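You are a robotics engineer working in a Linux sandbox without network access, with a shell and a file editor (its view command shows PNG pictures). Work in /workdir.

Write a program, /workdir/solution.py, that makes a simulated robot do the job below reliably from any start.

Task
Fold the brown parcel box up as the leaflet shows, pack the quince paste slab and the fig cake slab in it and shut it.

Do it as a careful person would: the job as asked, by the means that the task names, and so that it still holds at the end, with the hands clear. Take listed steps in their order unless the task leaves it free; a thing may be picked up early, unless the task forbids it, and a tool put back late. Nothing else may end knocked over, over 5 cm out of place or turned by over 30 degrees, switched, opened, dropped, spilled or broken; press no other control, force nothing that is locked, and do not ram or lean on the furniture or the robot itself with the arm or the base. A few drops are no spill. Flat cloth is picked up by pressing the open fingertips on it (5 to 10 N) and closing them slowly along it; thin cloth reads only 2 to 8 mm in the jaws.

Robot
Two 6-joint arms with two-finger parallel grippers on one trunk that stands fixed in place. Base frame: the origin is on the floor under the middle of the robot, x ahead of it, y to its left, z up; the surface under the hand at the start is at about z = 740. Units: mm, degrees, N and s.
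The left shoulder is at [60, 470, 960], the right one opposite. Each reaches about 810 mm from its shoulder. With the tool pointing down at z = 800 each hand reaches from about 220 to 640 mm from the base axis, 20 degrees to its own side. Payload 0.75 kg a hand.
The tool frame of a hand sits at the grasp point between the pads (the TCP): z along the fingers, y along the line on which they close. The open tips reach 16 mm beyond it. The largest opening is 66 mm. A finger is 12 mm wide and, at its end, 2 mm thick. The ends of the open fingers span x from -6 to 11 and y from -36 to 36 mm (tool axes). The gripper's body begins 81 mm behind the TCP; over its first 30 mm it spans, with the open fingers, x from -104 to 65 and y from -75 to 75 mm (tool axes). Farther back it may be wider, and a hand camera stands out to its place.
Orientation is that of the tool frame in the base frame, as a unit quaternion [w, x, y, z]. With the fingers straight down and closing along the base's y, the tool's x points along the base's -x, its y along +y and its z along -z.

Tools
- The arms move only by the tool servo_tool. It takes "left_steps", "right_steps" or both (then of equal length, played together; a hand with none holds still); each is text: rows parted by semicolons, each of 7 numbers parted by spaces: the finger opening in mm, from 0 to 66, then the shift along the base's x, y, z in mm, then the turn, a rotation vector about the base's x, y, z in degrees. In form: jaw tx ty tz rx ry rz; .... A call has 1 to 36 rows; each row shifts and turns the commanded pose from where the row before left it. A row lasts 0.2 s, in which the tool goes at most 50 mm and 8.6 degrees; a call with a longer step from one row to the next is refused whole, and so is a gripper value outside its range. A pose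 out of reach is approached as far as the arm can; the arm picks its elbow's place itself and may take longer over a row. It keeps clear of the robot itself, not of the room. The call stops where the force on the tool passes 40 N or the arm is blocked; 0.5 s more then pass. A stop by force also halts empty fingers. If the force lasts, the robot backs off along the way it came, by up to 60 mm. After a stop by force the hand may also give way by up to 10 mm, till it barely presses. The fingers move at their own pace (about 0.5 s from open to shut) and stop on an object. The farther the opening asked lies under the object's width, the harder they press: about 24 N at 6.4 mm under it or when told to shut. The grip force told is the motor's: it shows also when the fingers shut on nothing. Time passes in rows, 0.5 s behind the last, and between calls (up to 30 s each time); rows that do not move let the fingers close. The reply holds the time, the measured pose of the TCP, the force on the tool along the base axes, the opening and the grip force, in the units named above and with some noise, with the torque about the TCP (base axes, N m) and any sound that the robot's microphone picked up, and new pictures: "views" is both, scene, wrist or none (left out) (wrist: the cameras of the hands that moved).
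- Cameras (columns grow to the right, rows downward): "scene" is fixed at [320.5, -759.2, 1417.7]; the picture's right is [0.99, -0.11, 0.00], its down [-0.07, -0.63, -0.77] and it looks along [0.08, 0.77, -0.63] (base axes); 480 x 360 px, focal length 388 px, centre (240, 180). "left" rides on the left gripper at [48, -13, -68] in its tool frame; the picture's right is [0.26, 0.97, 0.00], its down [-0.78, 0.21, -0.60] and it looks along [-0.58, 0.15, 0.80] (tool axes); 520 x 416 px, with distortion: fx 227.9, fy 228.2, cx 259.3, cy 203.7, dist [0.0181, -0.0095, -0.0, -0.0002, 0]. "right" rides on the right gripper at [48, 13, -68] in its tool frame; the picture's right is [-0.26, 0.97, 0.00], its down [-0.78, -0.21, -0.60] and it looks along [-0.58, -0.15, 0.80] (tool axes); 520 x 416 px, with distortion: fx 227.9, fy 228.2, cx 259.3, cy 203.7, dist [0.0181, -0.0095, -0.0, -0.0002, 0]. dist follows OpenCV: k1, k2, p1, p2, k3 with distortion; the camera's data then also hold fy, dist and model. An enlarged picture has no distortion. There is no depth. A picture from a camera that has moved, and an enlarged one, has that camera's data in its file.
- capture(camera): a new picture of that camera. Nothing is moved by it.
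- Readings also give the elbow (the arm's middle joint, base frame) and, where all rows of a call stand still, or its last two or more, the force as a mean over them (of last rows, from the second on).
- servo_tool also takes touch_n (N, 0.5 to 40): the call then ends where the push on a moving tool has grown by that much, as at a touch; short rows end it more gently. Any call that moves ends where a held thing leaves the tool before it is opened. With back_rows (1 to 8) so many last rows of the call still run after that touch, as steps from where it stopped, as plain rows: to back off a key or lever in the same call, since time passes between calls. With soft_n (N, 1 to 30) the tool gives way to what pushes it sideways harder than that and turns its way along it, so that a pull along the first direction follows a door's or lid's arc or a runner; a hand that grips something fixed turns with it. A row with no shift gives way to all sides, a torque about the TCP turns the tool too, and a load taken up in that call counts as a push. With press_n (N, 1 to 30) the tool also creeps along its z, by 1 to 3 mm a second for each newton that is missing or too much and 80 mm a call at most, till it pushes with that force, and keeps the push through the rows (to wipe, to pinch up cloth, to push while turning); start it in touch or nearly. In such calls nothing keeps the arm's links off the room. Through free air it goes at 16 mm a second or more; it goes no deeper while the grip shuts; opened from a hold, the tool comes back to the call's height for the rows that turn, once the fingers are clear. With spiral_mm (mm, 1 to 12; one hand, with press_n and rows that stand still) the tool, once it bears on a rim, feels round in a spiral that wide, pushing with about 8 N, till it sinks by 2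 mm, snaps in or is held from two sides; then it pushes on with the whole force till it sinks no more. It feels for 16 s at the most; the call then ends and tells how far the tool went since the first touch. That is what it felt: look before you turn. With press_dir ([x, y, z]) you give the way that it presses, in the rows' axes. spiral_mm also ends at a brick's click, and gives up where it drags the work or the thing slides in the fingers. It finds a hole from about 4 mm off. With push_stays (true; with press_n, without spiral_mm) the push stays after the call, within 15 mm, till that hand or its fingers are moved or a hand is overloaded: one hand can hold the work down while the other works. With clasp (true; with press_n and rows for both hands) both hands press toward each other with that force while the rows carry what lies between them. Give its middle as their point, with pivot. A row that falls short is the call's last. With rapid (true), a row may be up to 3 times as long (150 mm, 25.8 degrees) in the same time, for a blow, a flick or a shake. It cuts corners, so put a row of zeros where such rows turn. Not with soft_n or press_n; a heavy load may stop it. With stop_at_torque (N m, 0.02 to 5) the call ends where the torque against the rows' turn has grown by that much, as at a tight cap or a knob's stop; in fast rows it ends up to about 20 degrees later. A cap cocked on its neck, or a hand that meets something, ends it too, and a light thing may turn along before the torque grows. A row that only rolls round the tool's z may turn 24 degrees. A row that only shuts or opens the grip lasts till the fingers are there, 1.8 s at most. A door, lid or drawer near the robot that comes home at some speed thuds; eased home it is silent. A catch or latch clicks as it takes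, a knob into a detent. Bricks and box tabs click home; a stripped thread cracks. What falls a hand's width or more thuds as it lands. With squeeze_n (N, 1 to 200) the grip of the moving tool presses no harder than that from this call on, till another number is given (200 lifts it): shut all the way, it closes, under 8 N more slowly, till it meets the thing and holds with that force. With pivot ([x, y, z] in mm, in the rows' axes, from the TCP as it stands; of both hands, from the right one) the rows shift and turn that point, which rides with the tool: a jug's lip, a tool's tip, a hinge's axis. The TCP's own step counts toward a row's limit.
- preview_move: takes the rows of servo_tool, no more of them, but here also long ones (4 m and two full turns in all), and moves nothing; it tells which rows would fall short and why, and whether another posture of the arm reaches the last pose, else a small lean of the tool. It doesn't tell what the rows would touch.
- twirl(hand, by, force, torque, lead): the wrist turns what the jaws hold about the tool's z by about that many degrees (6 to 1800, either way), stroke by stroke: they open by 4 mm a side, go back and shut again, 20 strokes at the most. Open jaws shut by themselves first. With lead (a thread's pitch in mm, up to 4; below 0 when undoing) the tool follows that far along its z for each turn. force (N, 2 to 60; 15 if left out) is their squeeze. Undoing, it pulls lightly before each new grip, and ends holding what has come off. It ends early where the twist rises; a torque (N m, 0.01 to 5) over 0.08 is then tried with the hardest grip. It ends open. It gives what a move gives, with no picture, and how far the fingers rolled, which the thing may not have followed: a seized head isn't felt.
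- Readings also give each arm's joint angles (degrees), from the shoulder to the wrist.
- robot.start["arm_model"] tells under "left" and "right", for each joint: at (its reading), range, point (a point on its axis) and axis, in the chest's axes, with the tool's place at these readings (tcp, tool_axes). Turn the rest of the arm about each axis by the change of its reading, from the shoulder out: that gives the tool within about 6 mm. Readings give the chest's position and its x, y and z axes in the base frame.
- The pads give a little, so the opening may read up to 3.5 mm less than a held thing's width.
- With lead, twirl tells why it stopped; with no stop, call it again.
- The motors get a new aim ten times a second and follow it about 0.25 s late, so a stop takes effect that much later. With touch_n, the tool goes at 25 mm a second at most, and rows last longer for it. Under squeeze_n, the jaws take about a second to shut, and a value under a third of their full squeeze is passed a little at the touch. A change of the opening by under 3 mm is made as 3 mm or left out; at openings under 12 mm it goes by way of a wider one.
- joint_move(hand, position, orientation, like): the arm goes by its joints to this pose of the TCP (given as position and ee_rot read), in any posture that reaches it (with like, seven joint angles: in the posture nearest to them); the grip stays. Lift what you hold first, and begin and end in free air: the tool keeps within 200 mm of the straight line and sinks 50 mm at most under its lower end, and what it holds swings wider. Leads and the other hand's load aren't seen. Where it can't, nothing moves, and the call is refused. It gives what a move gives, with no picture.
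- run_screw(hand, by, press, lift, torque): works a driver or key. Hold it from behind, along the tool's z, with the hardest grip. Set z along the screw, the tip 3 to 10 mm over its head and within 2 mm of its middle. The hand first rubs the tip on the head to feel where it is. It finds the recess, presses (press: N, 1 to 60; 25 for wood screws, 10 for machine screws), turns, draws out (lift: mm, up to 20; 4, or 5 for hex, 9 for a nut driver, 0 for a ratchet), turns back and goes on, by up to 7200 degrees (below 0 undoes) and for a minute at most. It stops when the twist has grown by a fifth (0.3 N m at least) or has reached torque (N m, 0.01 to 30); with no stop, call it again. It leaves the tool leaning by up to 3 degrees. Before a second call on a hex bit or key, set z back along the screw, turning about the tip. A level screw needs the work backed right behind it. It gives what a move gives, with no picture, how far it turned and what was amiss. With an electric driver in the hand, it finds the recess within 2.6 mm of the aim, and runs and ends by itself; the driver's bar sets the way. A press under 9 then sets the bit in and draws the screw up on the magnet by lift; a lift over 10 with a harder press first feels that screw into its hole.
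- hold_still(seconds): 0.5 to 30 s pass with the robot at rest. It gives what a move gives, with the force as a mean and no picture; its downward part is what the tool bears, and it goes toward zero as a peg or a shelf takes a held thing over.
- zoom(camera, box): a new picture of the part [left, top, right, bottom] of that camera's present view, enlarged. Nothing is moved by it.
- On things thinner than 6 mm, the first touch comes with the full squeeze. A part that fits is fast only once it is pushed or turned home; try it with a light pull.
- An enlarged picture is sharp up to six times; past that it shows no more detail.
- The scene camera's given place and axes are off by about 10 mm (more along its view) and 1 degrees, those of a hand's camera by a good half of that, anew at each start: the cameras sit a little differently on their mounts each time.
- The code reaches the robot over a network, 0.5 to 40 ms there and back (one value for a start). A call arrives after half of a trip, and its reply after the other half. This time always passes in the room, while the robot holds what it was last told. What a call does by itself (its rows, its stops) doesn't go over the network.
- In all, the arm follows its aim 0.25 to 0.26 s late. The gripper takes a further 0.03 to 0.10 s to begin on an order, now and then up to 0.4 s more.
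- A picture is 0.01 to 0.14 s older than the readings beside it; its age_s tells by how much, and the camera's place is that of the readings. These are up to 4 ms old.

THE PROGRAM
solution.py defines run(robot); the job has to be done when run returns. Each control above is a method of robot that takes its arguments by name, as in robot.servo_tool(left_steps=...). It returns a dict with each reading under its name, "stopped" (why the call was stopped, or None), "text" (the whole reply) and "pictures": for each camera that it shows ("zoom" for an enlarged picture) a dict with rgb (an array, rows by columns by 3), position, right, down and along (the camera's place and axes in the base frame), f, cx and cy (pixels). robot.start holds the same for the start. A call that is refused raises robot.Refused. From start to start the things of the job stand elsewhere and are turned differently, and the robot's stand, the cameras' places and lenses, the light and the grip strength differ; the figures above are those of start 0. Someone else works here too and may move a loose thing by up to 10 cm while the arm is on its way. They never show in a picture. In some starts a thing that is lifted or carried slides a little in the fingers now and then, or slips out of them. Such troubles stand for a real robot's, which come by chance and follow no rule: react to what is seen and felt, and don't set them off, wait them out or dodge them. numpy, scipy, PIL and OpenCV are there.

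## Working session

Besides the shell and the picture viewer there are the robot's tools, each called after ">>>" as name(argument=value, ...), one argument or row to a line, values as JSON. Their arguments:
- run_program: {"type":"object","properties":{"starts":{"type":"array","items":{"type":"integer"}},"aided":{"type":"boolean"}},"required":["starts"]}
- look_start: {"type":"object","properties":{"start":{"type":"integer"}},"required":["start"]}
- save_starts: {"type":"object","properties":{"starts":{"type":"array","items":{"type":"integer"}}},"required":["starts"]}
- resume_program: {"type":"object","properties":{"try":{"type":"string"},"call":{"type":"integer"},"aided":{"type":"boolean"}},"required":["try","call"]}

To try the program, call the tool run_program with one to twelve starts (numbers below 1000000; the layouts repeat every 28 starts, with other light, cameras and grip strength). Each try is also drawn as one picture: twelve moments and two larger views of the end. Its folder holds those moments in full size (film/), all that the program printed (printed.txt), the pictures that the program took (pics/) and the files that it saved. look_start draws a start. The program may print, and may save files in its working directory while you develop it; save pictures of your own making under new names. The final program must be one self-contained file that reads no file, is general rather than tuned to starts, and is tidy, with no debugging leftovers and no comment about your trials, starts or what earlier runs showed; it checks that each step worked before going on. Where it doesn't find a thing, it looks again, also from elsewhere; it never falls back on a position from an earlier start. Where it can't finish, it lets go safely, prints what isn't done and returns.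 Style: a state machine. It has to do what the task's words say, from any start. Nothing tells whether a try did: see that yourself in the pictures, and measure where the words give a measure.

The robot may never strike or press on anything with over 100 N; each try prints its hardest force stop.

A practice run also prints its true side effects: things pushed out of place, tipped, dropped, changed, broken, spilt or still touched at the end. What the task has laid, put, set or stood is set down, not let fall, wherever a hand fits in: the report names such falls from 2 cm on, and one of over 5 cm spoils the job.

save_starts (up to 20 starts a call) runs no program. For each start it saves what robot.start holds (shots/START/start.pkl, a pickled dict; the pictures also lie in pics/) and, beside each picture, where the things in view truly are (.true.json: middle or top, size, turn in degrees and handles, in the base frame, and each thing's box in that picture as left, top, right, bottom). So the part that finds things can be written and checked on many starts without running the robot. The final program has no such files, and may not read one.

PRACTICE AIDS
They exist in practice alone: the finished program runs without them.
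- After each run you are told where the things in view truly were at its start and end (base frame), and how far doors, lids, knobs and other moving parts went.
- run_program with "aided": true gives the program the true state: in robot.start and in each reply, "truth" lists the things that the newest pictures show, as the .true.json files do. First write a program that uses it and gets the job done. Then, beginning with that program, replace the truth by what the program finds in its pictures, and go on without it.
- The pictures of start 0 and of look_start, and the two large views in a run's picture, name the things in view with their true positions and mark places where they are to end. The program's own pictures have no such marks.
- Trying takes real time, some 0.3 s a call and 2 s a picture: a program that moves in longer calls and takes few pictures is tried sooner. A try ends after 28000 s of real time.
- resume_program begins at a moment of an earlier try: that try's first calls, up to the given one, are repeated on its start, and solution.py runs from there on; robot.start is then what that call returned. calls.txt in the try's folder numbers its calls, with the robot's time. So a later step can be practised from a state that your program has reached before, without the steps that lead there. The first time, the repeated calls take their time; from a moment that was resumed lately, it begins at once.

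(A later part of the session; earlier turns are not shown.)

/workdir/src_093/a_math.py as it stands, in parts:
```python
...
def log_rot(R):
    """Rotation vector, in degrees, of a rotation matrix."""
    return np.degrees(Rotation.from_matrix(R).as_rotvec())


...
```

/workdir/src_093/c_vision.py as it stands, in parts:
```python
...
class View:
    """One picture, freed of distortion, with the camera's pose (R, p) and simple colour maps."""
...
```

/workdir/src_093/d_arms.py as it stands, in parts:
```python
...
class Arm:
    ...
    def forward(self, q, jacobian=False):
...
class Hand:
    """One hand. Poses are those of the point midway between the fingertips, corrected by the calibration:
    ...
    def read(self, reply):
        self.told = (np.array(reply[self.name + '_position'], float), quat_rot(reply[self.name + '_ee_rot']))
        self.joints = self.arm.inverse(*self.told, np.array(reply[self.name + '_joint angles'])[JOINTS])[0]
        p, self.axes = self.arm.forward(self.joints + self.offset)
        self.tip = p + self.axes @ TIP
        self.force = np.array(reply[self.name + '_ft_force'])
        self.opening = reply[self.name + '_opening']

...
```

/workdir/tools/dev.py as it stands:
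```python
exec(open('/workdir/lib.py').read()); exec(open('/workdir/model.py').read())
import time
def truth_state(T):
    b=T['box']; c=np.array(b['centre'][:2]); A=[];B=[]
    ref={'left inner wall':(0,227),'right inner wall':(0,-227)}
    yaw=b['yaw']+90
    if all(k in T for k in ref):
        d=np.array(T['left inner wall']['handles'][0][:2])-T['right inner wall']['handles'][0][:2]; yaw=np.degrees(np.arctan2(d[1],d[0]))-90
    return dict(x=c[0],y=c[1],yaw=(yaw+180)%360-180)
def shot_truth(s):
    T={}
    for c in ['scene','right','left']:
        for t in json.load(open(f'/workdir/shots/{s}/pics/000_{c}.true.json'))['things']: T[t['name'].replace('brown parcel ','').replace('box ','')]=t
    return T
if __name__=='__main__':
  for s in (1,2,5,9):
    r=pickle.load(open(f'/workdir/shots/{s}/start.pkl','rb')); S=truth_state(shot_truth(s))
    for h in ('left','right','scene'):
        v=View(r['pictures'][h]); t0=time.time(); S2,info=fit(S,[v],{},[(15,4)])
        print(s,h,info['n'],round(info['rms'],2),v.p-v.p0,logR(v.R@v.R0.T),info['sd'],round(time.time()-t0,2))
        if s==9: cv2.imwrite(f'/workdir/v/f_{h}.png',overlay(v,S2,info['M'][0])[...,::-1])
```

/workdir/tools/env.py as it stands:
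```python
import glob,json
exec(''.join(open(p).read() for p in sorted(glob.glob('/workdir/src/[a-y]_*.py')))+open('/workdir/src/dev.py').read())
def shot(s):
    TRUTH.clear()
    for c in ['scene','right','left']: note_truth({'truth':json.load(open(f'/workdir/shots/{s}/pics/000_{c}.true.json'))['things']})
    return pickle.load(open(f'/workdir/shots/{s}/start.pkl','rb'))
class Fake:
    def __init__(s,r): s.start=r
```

>>> run_program(
  starts=[0,1,2,3],
)

```text
start 0: the program ran to its end; ended at 74 s after 44 calls; force stops 0; side effects: none; picture: runs/094_start0/film.png
truly, at the start (base frame, mm): brown parcel box middle [331.0, 38.0, 741.0], turned -89.0 degrees; quince paste slab middle [463.0, 295.0, 750.0], turned -106.0 degrees; brown parcel box inside top [335.0, 38.0, 743.0], turned -89.0 degrees; fig cake slab middle [377.0, -335.0, 750.0], turned -114.0 degrees; brown parcel box left back ear middle [416.0, 160.0, 741.0], turned to 0.0 degrees (shut 90.0, open 0.0); brown parcel box right wall top middle [334.0, -129.0, 741.0], turned to 0.0 degrees (shut 90.0, open 0.0); brown parcel box right inner wall middle [335.0, -164.0, 741.0], turned to 0.0 degrees (shut 90.0, open 0.0); brown parcel box left wall top middle [327.0, 205.0, 741.0], turned to 0.0 degrees (shut 90.0, open 0.0); brown parcel box left inner wall middle [326.0, 240.0, 741.0], turned to 0.0 degrees (shut 90.0, open 0.0); brown parcel box right outer wall middle [334.0, -93.0, 741.0], turned to -0.0 degrees (shut 90.0, open 0.0); brown parcel box left outer wall middle [328.0, 169.0, 741.0], turned to -0.0 degrees (shut 90.0, open 0.0); brown parcel box right front ear middle [246.0, -84.0, 741.0], turned to -0.0 degrees (shut 90.0, open 0.0); brown parcel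 box left lid wing middle [505.0, 153.0, 741.0], turned to 0.0 degrees (shut 90.0, open 0.0); brown parcel box right back ear middle [421.0, -80.0, 741.0], turned to 0.0 degrees (shut 90.0, open 0.0); brown parcel box left front ear middle [241.0, 156.0, 741.0], turned to -0.0 degrees (shut 90.0, open 0.0); brown parcel box back wall middle [420.0, 40.0, 741.0], turned to -0.0 degrees (shut 90.0, open 0.0)
truly, at the end (base frame, mm): brown parcel box middle [331.0, 38.0, 741.0], turned -89.0 degrees; quince paste slab middle [463.0, 295.0, 750.0], turned -106.0 degrees; fig cake slab middle [377.0, -335.0, 750.0], turned -114.0 degrees; brown parcel box left lid wing middle [505.0, 153.0, 741.0], turned to 0.0 degrees (shut 90.0, open 0.0); brown parcel box left back ear middle [416.0, 160.0, 741.0], turned to 0.0 degrees (shut 90.0, open 0.0); brown parcel box left inner wall middle [326.0, 240.0, 741.0], turned to 0.0 degrees (shut 90.0, open 0.0); yard honey jar lid middle [830.0, 395.0, 832.0], turned -90.0 degrees; yard honey jar middle [830.0, 395.0, 787.0], turned -90.0 degrees; brown parcel box left wall top middle [327.0, 205.0, 741.0], turned to 0.0 degrees (shut 90.0, open 0.0); brown parcel box right inner wall middle [335.0, -164.0, 741.0], turned to 0.0 degrees (shut 90.0, open 0.0); brown parcel box left outer wall middle [328.0, 169.0, 741.0], turned to -0.0 degrees (shut 90.0, open 0.0); brown parcel box right lid wing middle [510.0, -69.0, 741.0], turned to 0.0 degrees (shut 90.0, open 0.0); brown parcel box right back ear middle [421.0, -80.0, 741.0], turned to 0.0 degrees (shut 90.0, open 0.0); brown parcel box right wall top middle [334.0, -129.0, 741.0], turned to 0.0 degrees (shut 90.0, open 0.0); brown parcel box tuck flap middle [591.0, 44.0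, 741.0], turned to -0.0 degrees (shut 90.0, open 0.0); brown parcel box lid middle [507.0, 42.0, 741.0], turned to -0.0 degrees (shut 90.0, open 0.0)
truly, parts that move: brown parcel box left back ear turns from 90 (shut) to 0 (open) degrees: 0 at the start, 0 to 0 on the way, 0 at the end; brown parcel box right wall top turns from 90 (shut) to 0 (open) degrees: 0 at the start, 0 to 0 on the way, 0 at the end; brown parcel box right inner wall turns from 90 (shut) to 0 (open) degrees: 0 at the start, 0 to 0 on the way, 0 at the end; brown parcel box left wall top turns from 90 (shut) to 0 (open) degrees: 0 at the start, 0 to 0 on the way, 0 at the end; brown parcel box left inner wall turns from 90 (shut) to 0 (open) degrees: 0 at the start, 0 to 0 on the way, 0 at the end; brown parcel box right outer wall turns from 90 (shut) to 0 (open) degrees: -0 at the start, -0 to -0 on the way, -0 at the end; brown parcel box left outer wall turns from 90 (shut) to 0 (open) degrees: -0 at the start, -0 to -0 on the way, -0 at the end; brown parcel box right front ear turns from 90 (shut) to 0 (open) degrees: -0 at the start, -0 to -0 on the way, -0 at the end

start 1: the program ran to its end; ended at 74 s after 44 calls; force stops 0; side effects: none; picture: runs/094_start1/film.png
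truly, at the start (base frame, mm): brown parcel box middle [334.0, -54.0, 741.0], turned -87.0 degrees; quince paste slab middle [351.0, 340.0, 750.0], turned 29.0 degrees; brown parcel box inside top [338.0, -53.0, 743.0], turned -87.0 degrees; fig cake slab middle [490.0, -339.0, 750.0], turned -94.0 degrees; brown parcel box right wall top middle [343.0, -220.0, 741.0], turned to 0.0 degrees (shut 90.0, open 0.0); brown parcel box right outer wall middle [341.0, -185.0, 741.0], turned to -0.0 degrees (shut 90.0, open 0.0); brown parcel box right inner wall middle [345.0, -256.0, 741.0], turned to 0.0 degrees (shut 90.0, open 0.0); brown parcel box right back ear middle [428.0, -169.0, 741.0], turned to 0.0 degrees (shut 90.0, open 0.0); brown parcel box right front ear middle [253.0, -178.0, 741.0], turned to -0.0 degrees (shut 90.0, open 0.0); brown parcel box left front ear middle [240.0, 61.0, 741.0], turned to -0.0 degrees (shut 90.0, open 0.0); brown parcel box left wall top middle [325.0, 113.0, 741.0], turned to 0.0 degrees (shut 90.0, open 0.0); brown parcel box left inner wall middle [323.0, 148.0, 741.0], turned to 0.0 degrees (shut 90.0, open 0.0); brown parcel box left outer wall middle [327.0, 77.0, 741.0], turned to -0.0 degrees (shut 90.0, open 0.0); brown parcel box right lid wing middle [516.0, -155.0, 741.0], turned to 0.0 degrees (shut 90.0, open 0.0); brown parcel box back wall middle [423.0, -49.0, 741.0], turned to -0.0 degrees (shut 90.0, open 0.0); brown parcel box front wall middle [245.0, -58.0, 741.0], turned to 0.0 degrees (shut 90.0, open 0.0)
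truly, at the end (base frame, mm): brown parcel box middle [334.0, -54.0, 741.0], turned -87.0 degrees; quince paste slab middle [351.0, 340.0, 750.0], turned 29.0 degrees; brown parcel box inside top [338.0, -53.0, 743.0], turned -87.0 degrees; fig cake slab middle [490.0, -339.0, 750.0], turned -94.0 degrees; brown parcel box right lid wing middle [516.0, -155.0, 741.0], turned to 0.0 degrees (shut 90.0, open 0.0); brown parcel box right back ear middle [428.0, -169.0, 741.0], turned to 0.0 degrees (shut 90.0, open 0.0); brown parcel box right inner wall middle [345.0, -256.0, 741.0], turned to 0.0 degrees (shut 90.0, open 0.0); brown parcel box right wall top middle [343.0, -220.0, 741.0], turned to 0.0 degrees (shut 90.0, open 0.0); yard honey jar lid middle [830.0, 345.0, 832.0], turned -90.0 degrees; yard honey jar middle [830.0, 345.0, 787.0], turned -90.0 degrees; brown parcel box right outer wall middle [341.0, -185.0, 741.0], turned to -0.0 degrees (shut 90.0, open 0.0); brown parcel box left lid wing middle [504.0, 67.0, 741.0], turned to 0.0 degrees (shut 90.0, open 0.0); brown parcel box left inner wall middle [323.0, 148.0, 741.0], turned to 0.0 degrees (shut 90.0, open 0.0); ball of twine middle [850.0, -475.0, 775.0], turned -90.0 degrees; brown parcel box lid middle [510.0, -44.0, 741.0], turned to -0.0 degrees (shut 90.0, open 0.0); brown parcel box left back ear middle [415.0, 71.0, 741.0], turned to 0.0 degrees (shut 90.0, open 0.0)
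truly, parts that move: brown parcel box right wall top turns from 90 (shut) to 0 (open) degrees: 0 at the start, 0 to 0 on the way, 0 at the end; brown parcel box right outer wall turns from 90 (shut) to 0 (open) degrees: -0 at the start, -0 to -0 on the way, -0 at the end; brown parcel box right inner wall turns from 90 (shut) to 0 (open) degrees: 0 at the start, 0 to 0 on the way, 0 at the end; brown parcel box right back ear turns from 90 (shut) to 0 (open) degrees: 0 at the start, 0 to 0 on the way, 0 at the end; brown parcel box right front ear turns from 90 (shut) to 0 (open) degrees: -0 at the start, -0 to -0 on the way, -0 at the end; brown parcel box left front ear turns from 90 (shut) to 0 (open) degrees: -0 at the start, -0 to -0 on the way, -0 at the end; brown parcel box left wall top turns from 90 (shut) to 0 (open) degrees: 0 at the start, 0 to 0 on the way, 0 at the end; brown parcel box left inner wall turns from 90 (shut) to 0 (open) degrees: 0 at the start, 0 to 0 on the way, 0 at the end

start 2: the program ran to its end; ended at 75 s after 44 calls; force stops 0; side effects: none; picture: runs/094_start2/film.png
truly, at the start (base frame, mm): brown parcel box middle [335.0, 85.0, 741.0], turned -80.0 degrees; quince paste slab middle [418.0, 397.0, 750.0], turned -151.0 degrees; brown parcel box inside top [339.0, 85.0, 743.0], turned -80.0 degrees; fig cake slab middle [507.0, -219.0, 750.0], turned -39.0 degrees; brown parcel box right wall top middle [363.0, -80.0, 741.0], turned to 0.0 degrees (shut 90.0, open 0.0); brown parcel box right inner wall middle [369.0, -114.0, 741.0], turned to 0.0 degrees (shut 90.0, open 0.0); brown parcel box right outer wall middle [357.0, -44.0, 741.0], turned to -0.0 degrees (shut 90.0, open 0.0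); brown parcel box right front ear middle [269.0, -48.0, 741.0], turned to -0.0 degrees (shut 90.0, open 0.0); brown parcel box right back ear middle [442.0, -19.0, 741.0], turned to 0.0 degrees (shut 90.0, open 0.0); brown parcel box left back ear middle [401.0, 218.0, 741.0], turned to 0.0 degrees (shut 90.0, open 0.0); brown parcel box left outer wall middle [312.0, 214.0, 741.0], turned to -0.0 degrees (shut 90.0, open 0.0); brown parcel box left wall top middle [306.0, 249.0, 741.0], turned to 0.0 degrees (shut 90.0, open 0.0); brown parcel box left inner wall middle [300.0, 284.0, 741.0], turned to 0.0 degrees (shut 90.0, open 0.0); brown parcel box left lid wing middle [490.0, 224.0, 741.0], turned to 0.0 degrees (shut 90.0, open 0.0); brown parcel box back wall middle [423.0, 100.0, 741.0], turned to -0.0 degrees (shut 90.0, open 0.0); brown parcel box left front ear middle [228.0, 188.0, 741.0], turned to -0.0 degrees (shut 90.0, open 0.0)
truly, at the end (base frame, mm): brown parcel box middle [335.0, 85.0, 741.0], turned -80.0 degrees; quince paste slab middle [418.0, 397.0, 750.0], turned -151.0 degrees; brown parcel box inside top [339.0, 85.0, 743.0], turned -80.0 degrees; fig cake slab middle [507.0, -219.0, 750.0], turned -39.0 degrees; brown parcel box left lid wing middle [490.0, 224.0, 741.0], turned to 0.0 degrees (shut 90.0, open 0.0); brown parcel box left back ear middle [401.0, 218.0, 741.0], turned to 0.0 degrees (shut 90.0, open 0.0); brown parcel box tuck flap middle [591.0, 129.0, 741.0], turned to -0.0 degrees (shut 90.0, open 0.0); brown parcel box lid middle [509.0, 115.0, 741.0], turned to -0.0 degrees (shut 90.0, open 0.0); brown parcel box left inner wall middle [300.0, 284.0, 741.0], turned to 0.0 degrees (shut 90.0, open 0.0); brown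 parcel box left wall top middle [306.0, 249.0, 741.0], turned to 0.0 degrees (shut 90.0, open 0.0); brown parcel box left outer wall middle [312.0, 214.0, 741.0], turned to -0.0 degrees (shut 90.0, open 0.0); brown parcel box back wall middle [423.0, 100.0, 741.0], turned to -0.0 degrees (shut 90.0, open 0.0); brown parcel box right inner wall middle [369.0, -114.0, 741.0], turned to 0.0 degrees (shut 90.0, open 0.0); yard honey jar lid middle [880.0, 445.0, 832.0], turned -90.0 degrees; yard honey jar middle [880.0, 445.0, 787.0], turned -90.0 degrees; brown parcel box right wall top middle [363.0, -80.0, 741.0], turned to 0.0 degrees (shut 90.0, open 0.0)
truly, parts that move: brown parcel box right wall top turns from 90 (shut) to 0 (open) degrees: 0 at the start, 0 to 0 on the way, 0 at the end; brown parcel box right inner wall turns from 90 (shut) to 0 (open) degrees: 0 at the start, 0 to 0 on the way, 0 at the end; brown parcel box right outer wall turns from 90 (shut) to 0 (open) degrees: -0 at the start, -0 to -0 on the way, -0 at the end; brown parcel box right front ear turns from 90 (shut) to 0 (open) degrees: -0 at the start, -0 to -0 on the way, -0 at the end; brown parcel box right back ear turns from 90 (shut) to 0 (open) degrees: 0 at the start, 0 to 0 on the way, 0 at the end; brown parcel box left back ear turns from 90 (shut) to 0 (open) degrees: 0 at the start, 0 to 0 on the way, 0 at the end; brown parcel box left outer wall turns from 90 (shut) to 0 (open) degrees: -0 at the start, -0 to -0 on the way, -0 at the end; brown parcel box left wall top turns from 90 (shut) to 0 (open) degrees: 0 at the start, 0 to 0 on the way, 0 at the end

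start 3: the program ran to its end; ended at 75 s after 44 calls; force stops 0; side effects: none; picture: runs/094_start3/film.png
truly, at the start (base frame, mm): brown parcel box middle [338.0, -7.0, 741.0], turned -56.0 degrees; quince paste slab middle [312.0, 343.0, 750.0], turned 80.0 degrees; brown parcel box inside top [342.0, -5.0, 743.0], turned -56.0 degrees; fig cake slab middle [529.0, -360.0, 750.0], turned -68.0 degrees; brown parcel box right front ear middle [331.0, -156.0, 741.0], turned to -0.0 degrees (shut 90.0, open 0.0); brown parcel box right outer wall middle [411.0, -116.0, 741.0], turned to -0.0 degrees (shut 90.0, open 0.0); brown parcel box front wall middle [264.0, -56.0, 741.0], turned to 0.0 degrees (shut 90.0, open 0.0); brown parcel box right wall top middle [430.0, -146.0, 741.0], turned to 0.0 degrees (shut 90.0, open 0.0); brown parcel box right inner wall middle [450.0, -176.0, 741.0], turned to 0.0 degrees (shut 90.0, open 0.0); brown parcel box left outer wall middle [266.0, 102.0, 741.0], turned to -0.0 degrees (shut 90.0, open 0.0); brown parcel box left wall top middle [246.0, 132.0, 741.0], turned to 0.0 degrees (shut 90.0, open 0.0); brown parcel box right back ear middle [478.0, -59.0, 741.0], turned to 0.0 degrees (shut 90.0, open 0.0); brown parcel box left inner wall middle [227.0, 161.0, 741.0], turned to 0.0 degrees (shut 90.0, open 0.0); brown parcel box left back ear middle [345.0, 141.0, 741.0], turned to 0.0 degrees (shut 90.0, open 0.0); brown parcel box left front ear middle [199.0, 45.0, 741.0], turned to -0.0 degrees (shut 90.0, open 0.0); brown parcel box back wall middle [413.0, 42.0, 741.0], turned to -0.0 degrees (shut 90.0, open 0.0)
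truly, at the end (base frame, mm): brown parcel box middle [338.0, -7.0, 741.0], turned -56.0 degrees; quince paste slab middle [312.0, 343.0, 750.0], turned 80.0 degrees; brown parcel box inside top [342.0, -5.0, 743.0], turned -56.0 degrees; fig cake slab middle [529.0, -360.0, 750.0], turned -68.0 degrees; brown parcel box right inner wall middle [450.0, -176.0, 741.0], turned to 0.0 degrees (shut 90.0, open 0.0); brown parcel box left lid wing middle [424.0, 183.0, 741.0], turned to 0.0 degrees (shut 90.0, open 0.0); brown parcel box tuck flap middle [555.0, 136.0, 741.0], turned to -0.0 degrees (shut 90.0, open 0.0); brown parcel box right wall top middle [430.0, -146.0, 741.0], turned to 0.0 degrees (shut 90.0, open 0.0); brown parcel box right outer wall middle [411.0, -116.0, 741.0], turned to -0.0 degrees (shut 90.0, open 0.0); brown parcel box lid middle [485.0, 90.0, 741.0], turned to -0.0 degrees (shut 90.0, open 0.0); brown parcel box right front ear middle [331.0, -156.0, 741.0], turned to -0.0 degrees (shut 90.0, open 0.0); brown parcel box left back ear middle [345.0, 141.0, 741.0], turned to 0.0 degrees (shut 90.0, open 0.0); yard honey jar lid middle [880.0, 395.0, 832.0], turned -90.0 degrees; brown parcel box right back ear middle [478.0, -59.0, 741.0], turned to 0.0 degrees (shut 90.0, open 0.0); yard honey jar middle [880.0, 395.0, 787.0], turned -90.0 degrees; brown parcel box back wall middle [413.0, 42.0, 741.0], turned to -0.0 degrees (shut 90.0, open 0.0)
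truly, parts that move: brown parcel box right front ear turns from 90 (shut) to 0 (open) degrees: -0 at the start, -0 to -0 on the way, -0 at the end; brown parcel box right outer wall turns from 90 (shut) to 0 (open) degrees: -0 at the start, -0 to -0 on the way, -0 at the end; brown parcel box front wall turns from 90 (shut) to 0 (open) degrees: 0 at the start, 0 to 0 on the way, 0 at the end; brown parcel box right wall top turns from 90 (shut) to 0 (open) degrees: 0 at the start, 0 to 0 on the way, 0 at the end; brown parcel box right inner wall turns from 90 (shut) to 0 (open) degrees: 0 at the start, 0 to 0 on the way, 0 at the end; brown parcel box left outer wall turns from 90 (shut) to 0 (open) degrees: -0 at the start, -0 to -0 on the way, -0 at the end; brown parcel box left wall top turns from 90 (shut) to 0 (open) degrees: 0 at the start, 0 to 0 on the way, 0 at the end; brown parcel box right back ear turns from 90 (shut) to 0 (open) degrees: 0 at the start, 0 to 0 on the way, 0 at the end
```

```bash
cd /workdir && cat > tools/fric.py <<'EOF'
import pickle,numpy as np
np.set_printoptions(precision=2,suppress=True,linewidth=200)
for s in range(4):
    out=pickle.load(open(f'runs/094_start{s}/fric.pkl','rb'))
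    for n in('left','right'):
        Q=np.array([o[n][0] for _,o in out]);D=np.array([o[n][1]-o[n][0] for _,o in out]);T=np.array([o[n][2] for _,o in out])
        K=[np.polyfit(D[:,j],T[:,j],1) for j in range(6)]
        up,dn=D[2::3],D[3::3]
        print(s,n,'K',np.round([k[0] for k in K]),'res',np.array([np.std(T[:,j]-np.polyval(K[j],D[:,j]))/K[j][0] for j in range(6)]),'band',np.median((up-dn)/2,0))
        if s==0 and n=='right':
            off=np.array([-k[1]/k[0] for k in K])
            for q,u,d in zip(Q[2::3],up,dn): print(q.round(0),'band',(u-d)/2,'mid',(u+d)/2-off)
EOF
python3 tools/fric.py
```

```text
0 left K [ 116. -203. 1462.   -2. -382.   -2.] res [  4.11  -2.49   1.15 -84.9   -3.46 -14.7 ] band [ 0.2   0.98 -0.48  0.14  0.21  0.11]
0 right K [ 115. -101. 1034.    6. -316.    1.] res [ 4.63 -4.81  1.78 35.52 -4.16 58.45] band [ 0.13  1.12 -0.45  0.26  0.25  0.02]
[ 42.   5. 123.  -0.  52.  42.] band [ 0.14  0.91 -0.4   0.34  0.32  0.08] mid [ -0.57   3.9   -0.31   0.05  -1.11 -17.83]
[ 39.  11. 119.  32.  38.  15.] band [ 0.02  1.   -0.33  0.45  0.12 -0.21] mid [ -0.54   3.43  -0.36   0.09  -0.86 -18.11]
[ 42.  27.  88.   1.  65. -48.] band [ 0.13  1.35 -0.62  0.11  0.32 -0.06] mid [ -0.08   2.38   0.68  -0.74  -2.38 -17.16]
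[ 39.  37.  70.   1.  75. -81.] band [ 0.13  1.12 -0.15  0.17  0.06  0.02] mid [ -0.25   1.83   1.31  -0.63  -3.11 -17.55]
[ 38.  36.  52.   1.  93. -52.] band [ 0.16  1.47 -0.59  0.26  0.25  0.13] mid [ -0.17   1.26   2.21  -0.82  -3.17 -17.54]
[ 39.  31.  59.   6.  97. -21.] band [ 0.11  1.33 -0.55  0.26  0.45  0.28] mid [ -0.15   1.97   0.85  -0.52  -1.82 -17.97]
[ 31.  12. 132.  97.  34.  28.] band [ 0.14  0.88 -0.45 -0.21  0.26  0.63] mid [ -1.16   3.99  -0.22   1.24   0.61 -19.91]
[ 48.  20.  97. -20.  51. 106.] band [ 0.06  1.21 -0.49  0.3   0.16 -0.17] mid [ -0.82   3.04  -0.22   1.09  -1.3  -18.71]
[ 68.  24. 106. -72.  69.  40.] band [ 0.17  1.12 -0.4   0.29  0.19  0.2 ] mid [ -0.52   3.49  -0.17  -0.74  -0.24 -16.59]
[ 27.   1. 126.   1.  54. -19.] band [ 0.07  0.99 -0.56  0.4   0.48 -0.01] mid [  0.02   3.47   0.42  -1.07  -2.27 -16.54]
[ 16.  33.  72.   1.  76. -74.] band [ 0.09  1.12 -0.19  0.08  0.11  0.  ] mid [ -0.23   1.76   1.46  -0.48  -3.24 -17.49]
1 left K [  23. -178. 1141.   26. -373.    4.] res [21.58 -3.25  1.71  8.1  -3.64 11.88] band [ 0.13  1.14 -0.51  0.22  0.27  0.12]
1 right K [  29. -146. 1434.   30. -374.    1.] res [21.78 -3.68  1.18  6.63 -3.51 55.6 ] band [ 0.13  1.06 -0.43  0.14  0.3   0.1 ]
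2 left K [ 186. -301. 1472.  -50. -397.    6.] res [ 3.11 -2.05  1.4  -5.01 -3.7   8.09] band [ 0.13  1.06 -0.64  0.09  0.32  0.01]
2 right K [ -32. -209.  803.  -36. -234.    3.] res [-17.55  -2.93   2.81  -6.82  -6.6   14.69] band [ 0.1   1.04 -0.62  0.18  0.38  0.01]
3 left K [  90. -154. 1051.   12. -345.    6.] res [ 5.76 -3.38  1.87 19.49 -4.21  6.28] band [ 0.16  1.17 -0.46  0.21  0.36  0.05]
3 right K [ 166. -177. 1083.  -21. -311.    6.] res [  2.86  -3.15   1.81 -10.06  -4.52   7.32] band [ 0.11  1.08 -0.4   0.25  0.24  0.01]
```

```bash
cd /workdir && cat > /tmp/f2.py <<'EOF'
exec(open('/workdir/tools/env.py').read())
np.set_printoptions(precision=1,suppress=True,linewidth=200)
s=0;n='right'
arm=Hand(n,shot(s)).arm
out=pickle.load(open(f'runs/094_start{s}/fric.pkl','rb'))
for i,(tag,o) in enumerate(out):
    q,qc,T=o[n]; p,R=arm.forward(q); pc,Rc=arm.forward(qc)
    if i%4 in(0,3): print(i,tag,q.round(0),pc-p,log_rot(Rc@R.T),(T/10).round(0))
EOF
python3 /tmp/f2.py
```

```text
0 0 [51. 12. 79.  0. 89. 51.] [0. 0. 0.] [0. 0. 0.] [24.  7. 28. 14. 15.  4.]
3 -3 [ 39.   4. 125.  -2.  49.  39.] [4.7 0.3 2.2] [ 0.2 -1.   0.1] [  5. -16. 190.  -4. 110.  -5.]
4 -3 [ 36.  10. 122.  30.  35.  12.] [4.6 1.4 7. ] [ 0.4 -1.3  0.2] [ 22. -44. 178. -16.  96.   1.]
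7 -3 [ 39.  27.  90.  -1.  63. -51.] [ 5.1  1.5 13.1] [ 1.  -3.3  0.3] [-16.  19. 247. -14. 158.  -7.]
8 3 [ 42.  27.  88.   1.  65. -48.] [ 2.5  4.2 -3.4] [-0.1 -1.2  0.2] [   9.  -61. -283.   13. -166.    3.]
11 3 [ 39.  37.  70.   1.  75. -81.] [ 2.3  2.9 -2.4] [ 0.4 -1.7  0.1] [  -6. -105. -273.    5. -164.    2.]
12 -3 [ 36.  36.  73.  -2.  72. -84.] [ 6.   1.3 16.4] [ 1.3 -3.5  0.1] [  3.  -2. 300.   1. 234.  -3.]
15 -3 [ 35.  36.  54.  -2.  91. -55.] [ 1.3 -3.1 18. ] [ 0.8 -3.6 -0.1] [-44. -23. 193. -20. 194.  -3.]
16 -3 [ 36.  31.  61.   3.  94. -23.] [ 0.7 -0.9 15.2] [ 0.8 -2.5  0.4] [ 26.  30. 281.  -3. 226.  -5.]
19 -3 [ 28.  12. 134.  94.  31.  25.] [ 3.1 -0.6  5.6] [ 1.  -1.3  0.8] [  73. -101.  109.  -31.   54.   -4.]
20 3 [ 31.  12. 132.  97.  34.  28.] [ 3.2  3.3 -3.3] [1.1 0.4 0.7] [ -70.   57. -152.   42.  -44.    4.]
23 3 [ 48.  20.  97. -20.  51. 106.] [ 2.7  4.2 -4. ] [0.5 0.6 0.1] [  53.  -19. -200.   -5. -115.    1.]
24 -3 [ 45.  19.  99. -22.  48. 102.] [ 3.2  1.  11.2] [ 1.5 -1.   0.1] [ -7. -42. 188.  14. 121.  -5.]
27 -3 [ 65.  23. 108. -75.  67.  38.] [ 3.6  0.4 10.4] [ 1.2 -1.8 -0.2] [-178.  -96.  130.   33.  131.   -3.]
28 -3 [ 24.  -1. 128.  -1.  52. -22.] [ 3.6  0.7 -0. ] [-0.4 -2.  -0. ] [-12. -27. 172. -11. 107.  -5.]
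31 -3 [ 14.  33.  75.  -2.  74. -77.] [ 4.4 -1.  15.8] [ 0.1 -3.9  0.1] [  1.  51. 317.   7. 217.   1.]
32 3 [ 16.  33.  72.   1.  76. -74.] [ 3.2  1.6 -2.4] [-0.2 -1.7 -0. ] [  47.  -91. -259.   17. -153.   -1.]
```

```bash
cd /workdir && cat > /tmp/s2.py <<'EOF'
exec(open('/workdir/tools/env.py').read())
rows=[]
for s in range(28):
    r=shot(s); out=[]
    for c in ('left','right','scene'):
        v=View(r['pictures'][c],c)
        top=np.percentile(v.light,85)
        t=(v.warm<0.02)&(v.light>0.55*top); k=(v.warm>0.09)&(v.light>0.55*top)&(v.red<0.75*v.warm)
        dark=(v.light<0.4*top)&(np.abs(v.warm)<0.08)&(v.light>15)
        rows.append((s,c,top,np.median(v.light[t]),np.percentile(v.warm[t],90),np.median(v.warm[t]),np.median(v.warm[k]) if k.any() else .2,np.median(v.warm[dark]),np.percentile(v.light[dark],95)))
A=np.array([r[2:] for r in rows]); np.set_printoptions(precision=3)
print('top tableL tw90 tw cardw darkw darkL'); print(np.percentile(A,[0,5,50,95,100],axis=0))
print([(r[0],r[1][0],round(r[5],3)) for r in sorted(rows,key=lambda r:-r[5])[:8]])
print([(r[0],r[1][0],round(r[2])) for r in sorted(rows,key=lambda r:r[2])[:8]])
print([(r[0],r[1][0],round(r[2])) for r in sorted(rows,key=lambda r:-r[2])[:8]])
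EOF
python3 /tmp/s2.py
```

```text
top tableL tw90 tw cardw darkw darkL
[[ 86.312  81.703  -0.069  -0.135   0.103  -0.071  34.171]
 [138.86  132.468  -0.065  -0.095   0.118  -0.031  42.45 ]
 [177.519 165.396  -0.03   -0.067   0.149   0.015  60.28 ]
 [209.831 202.506   0.013  -0.02    0.187   0.056  77.563]
 [218.443 212.007   0.017  -0.002   0.211   0.07   82.175]]
[(22, 'l', np.float32(-0.002)), (27, 'l', np.float32(-0.013)), (25, 'r', np.float32(-0.016)), (18, 's', np.float32(-0.017)), (25, 'l', np.float32(-0.018)), (18, 'l', np.float32(-0.029)), (18, 'r', np.float32(-0.03)), (20, 'r', np.float32(-0.03))]
[(10, 's', 86), (13, 'r', 133), (11, 'r', 136), (17, 'l', 136), (7, 'r', 138), (25, 'l', 143), (22, 'r', 144), (9, 'l', 147)]
[(12, 'l', 218), (18, 'r', 213), (16, 'l', 213), (23, 'l', 212), (2, 'r', 210), (6, 's', 207), (18, 's', 207), (26, 's', 207)]
```

```bash
cd /workdir && cat > /tmp/s3.py <<'EOF'
exec(open('/workdir/tools/env.py').read())
def table_colour(rgb):
    p=rgb[::3,::3].reshape(-1,3).astype(float); l=p.mean(1); p=p[l>0.6*np.percentile(l,85)]
    w=(p[:,0]-p[:,2])/p.sum(1); return np.median(p[w<np.percentile(w,15)+0.04],0)
for c in('left','zoom'):
    print(c,[tuple(table_colour(cv2.imread(f)[...,::-1]).astype(int).tolist()) for f in sorted(glob.glob(f'runs/08[67]_start0/pics/*_{c}.png'))[::2]])
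print({c:table_colour(shot(0)['pictures'][c]['rgb']) for c in('left','scene')})
ims=[]
for s,c in((22,'left'),(10,'scene'),(18,'scene'),(12,'left'),(25,'right'),(13,'right')):
    P=dict(shot(s)['pictures'][c]); P['rgb']=np.clip(P['rgb']*(np.array([150,168,186])/table_colour(P['rgb'])),0,255).astype(np.uint8)
    v=View(P,c); t=(v.warm<-0.005)&(v.light>80)
    m=np.dstack([v.card*255,v.card*160,t*255]).astype(np.uint8)
    ims.append(np.vstack([cv2.resize(v.rgb,(280,220)),cv2.resize(m,(280,220))]))
cv2.imwrite('v/a.png',np.hstack(ims)[...,::-1])
EOF
python3 /tmp/s3.py
```

```text
left [(186, 205, 212), (177, 197, 207), (166, 185, 194), (139, 155, 163), (198, 220, 231), (136, 152, 160), (127, 145, 153), (141, 158, 166), (116, 132, 140), (148, 166, 175)]
zoom [(150, 163, 169), (152, 164, 170), (148, 160, 166), (148, 161, 167), (149, 161, 167)]
{'left': array([144., 161., 171.]), 'scene': array([154., 167., 174.])}
```

View /workdir/v/a.png

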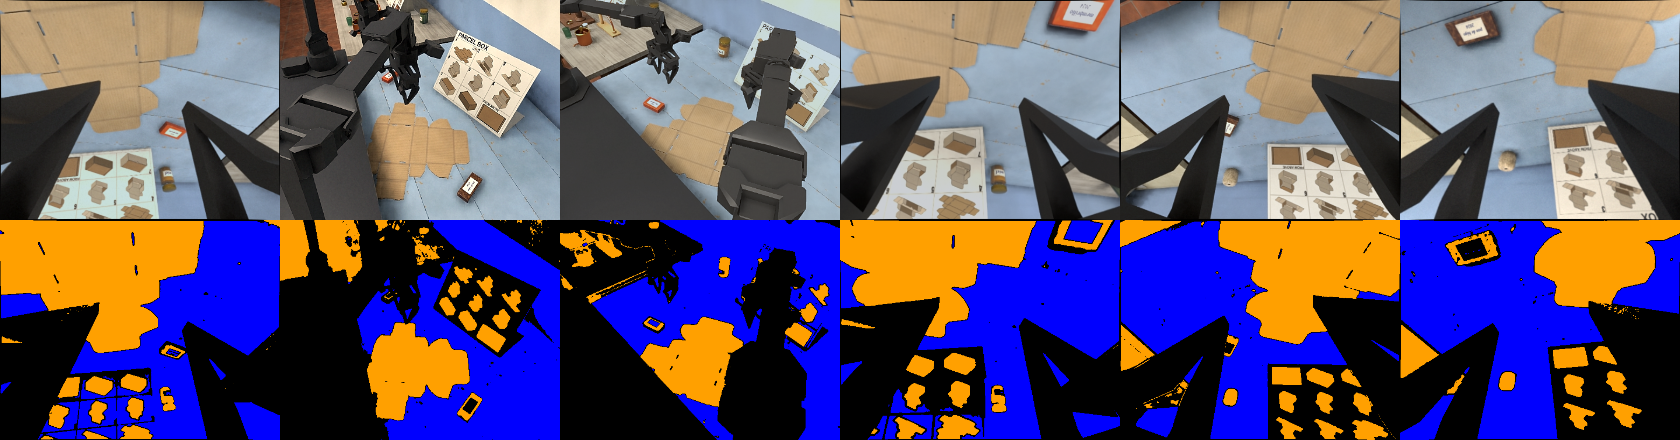

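```bash
cd /workdir && ls && wc -l src/*.py tools/*.py && cat src/a_math.py src/b_box.py
```

```text
chain.py
exp.py
exp2.py
exp_lock.py
fric.pkl
kin.py
lib.py
lib0.py
log.pkl
model.py
old_e_job.txt
pics
runs
shots
solution.py
src
src_093
start0
tools
v
   57 src/a_math.py
   80 src/b_box.py
  224 src/c_vision.py
  211 src/d_arms.py
   92 src/dev.py
  202 src/e_work.py
  364 src/f_job.py
   12 tools/build.py
   89 tools/check.py
   21 tools/dev.py
   48 tools/dry.py
    8 tools/env.py
   12 tools/fric.py
   24 tools/geom.py
   13 tools/mosaic.py
   13 tools/posture.py
   16 tools/sheet.py
   16 tools/summ.py
   14 tools/t.py
 1516 total
import re

import cv2
import numpy as np
from scipy.spatial.transform import Rotation

TABLE = 740.0
HANDS = ('left', 'right')
SIDE = {'left': 1, 'right': -1}
TIP = np.array([3.5, 0.0, 16.5])  # middle of the fingertips' ends, from the TCP, in tool axes
UP = np.array([0.0, 0.0, 1.0])


def unit(v):
    v = np.asarray(v, float)
    return v / np.linalg.norm(v)


def sind(a):
    return np.sin(np.radians(a))


def cosd(a):
    return np.cos(np.radians(a))


def rotv(v):
    """Rotation matrix of a rotation vector in degrees."""
    return cv2.Rodrigues(np.radians(np.asarray(v, float)))[0]


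def log_rot(R):
    """Rotation vector, in degrees, of a rotation matrix."""
    return np.degrees(Rotation.from_matrix(R).as_rotvec())


def quat_rot(q):
    return Rotation.from_quat([q[1], q[2], q[3], q[0]]).as_matrix()


def frame(z, x=None, y=None):
    """Tool axes with the given z, and x or y as near as can be to the one given."""
    z = unit(z)
    if x is not None:
        x = unit(np.asarray(x, float) - z * np.dot(x, z))
        y = np.cross(z, x)
    else:
        y = unit(np.asarray(y, float) - z * np.dot(y, z))
        x = np.cross(y, z)
    return np.column_stack([x, y, z])


def nearest_rotation(M):
    U, _, V = np.linalg.svd(M)
    return U @ V


# ---------------------------------------------------------------- the box
# Box axes: origin under the middle of the floor panel, u toward the lid, v to the left, z up.
# A box state is a dict of x, y, yaw and the angle of each crease (0 is flat).

def mirrored(points):
    return list(points) + [(u, -v) for u, v in points[::-1]]


def cut_blank():
    """Panel name -> (parent, point on its crease, crease axis, outline on the flat blank)."""
    panels = {
        'base': (None, None, None, mirrored([(-56.5, 98.2), (56.5, 98.2)])),
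        'front': ('base', (-56.5, 0), (0, 1),
                  mirrored([(-111, 3), (-114, 8), (-121.4, 10.8), (-121.4, 95), (-56.5, 95)])),
        'back': ('base', (56.5, 0), (0, -1), mirrored([(56.5, 95), (121.6, 95)])),
        'lid': ('back', (121.6, 0), (0, -1), mirrored([(121.6, 87.6), (231.6, 87.6)])),
        'flap': ('lid', (231.4, 0), (0, -1),
                 mirrored([(231.6, 82.5), (272.4, 82.4), (282.1, 79.7), (288.3, 72.1), (290.4, 61.7)])),
    }
    ear = [(59.6, 95), (59.8, 143.5), (63.3, 146.9), (103.8, 146.8), (117.6, 122.3), (119.3, 95)]
    outer = [(-57, 98.2), (-58.3, 102), (-58.3, 163.3), (58.3, 163.3), (58.3, 102), (57, 98.2)]
    top = [(-54, 163.3), (-53.7, 170.1), (53.7, 170.1), (54, 163.3)]
    half = [(-53.7, 170.1), (-50.9, 231.8), (-40.4, 231.8), (-39, 234.6), (-20.8, 234.6), (-19.4, 231.8)]
    inner = half + [(-u, v) for u, v in half[::-1]]
    wing = [(124.4, 87.6), (126.1, 98.2), (131.1, 109.1), (140.6, 120.6), (153.8, 131.8), (170.9, 142.6),
            (205.4, 142.8), (224.9, 87.6)]
    for side, s in SIDE.items():
        for name, parent, crease, points in (
                ('outer', 'base', 98.2, outer), ('top', side + ' outer', 163.3, top),
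                ('inner', side + ' top', 170.1, inner), ('front ear', 'front', 95, [(-u, v) for u, v in ear[::-1]]),
                ('back ear', 'back', 95, ear), ('wing', 'lid', 87.2, wing)):
            panels[f'{side} {name}'] = (parent, (0, s * crease), (s, 0), [(u, s * v) for u, v in points[::s]])
    return panels


PANELS = cut_blank()
NAMES = list(PANELS)
CARD = 3.0


def placed(box):
    """Panel name -> (R, t), which carries a point of the flat blank to its place in the room."""
    out = {}
    for name, (parent, at, axis, _) in PANELS.items():
        if parent is None:
            out[name] = (rotv([0, 0, box['yaw']]), np.array([box['x'], box['y'], TABLE]))
        else:
            R, t = out[parent]
            Q = rotv(np.array([*axis, 0.0]) * box.get(name, 0))
            pivot = np.array([*at, CARD / 2])
            out[name] = (R @ Q, t + R @ (pivot - Q @ pivot))
    return out


def edge_samples(step=5.0):
    rows = []
    for i, name in enumerate(NAMES):
        points = np.array(PANELS[name][3], float)
        for a, b in zip(points, np.roll(points, -1, 0)):
            n = int(round(np.linalg.norm(b - a) / step))
            rows += [(i, *(a + (b - a) * (j + 0.5) / n), *unit(b - a)) for j in range(n)]
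    rows = np.array(rows)
    return rows[:, 0].astype(int), rows[:, 1:3], rows[:, 3:5]


EDGE_PANEL, EDGE_AT, EDGE_DIR = edge_samples()


def to_room(places, panel, points):
    R = np.array([places[n][0] for n in NAMES])[panel]
    t = np.array([places[n][1] for n in NAMES])[panel]
    return np.einsum('nij,nj->ni', R, points) + t


def outline(places, name, z):
    points = np.array(PANELS[name][3], float)
    R, t = places[name]
    return np.c_[points, np.full(len(points), z)] @ R.T + t
```

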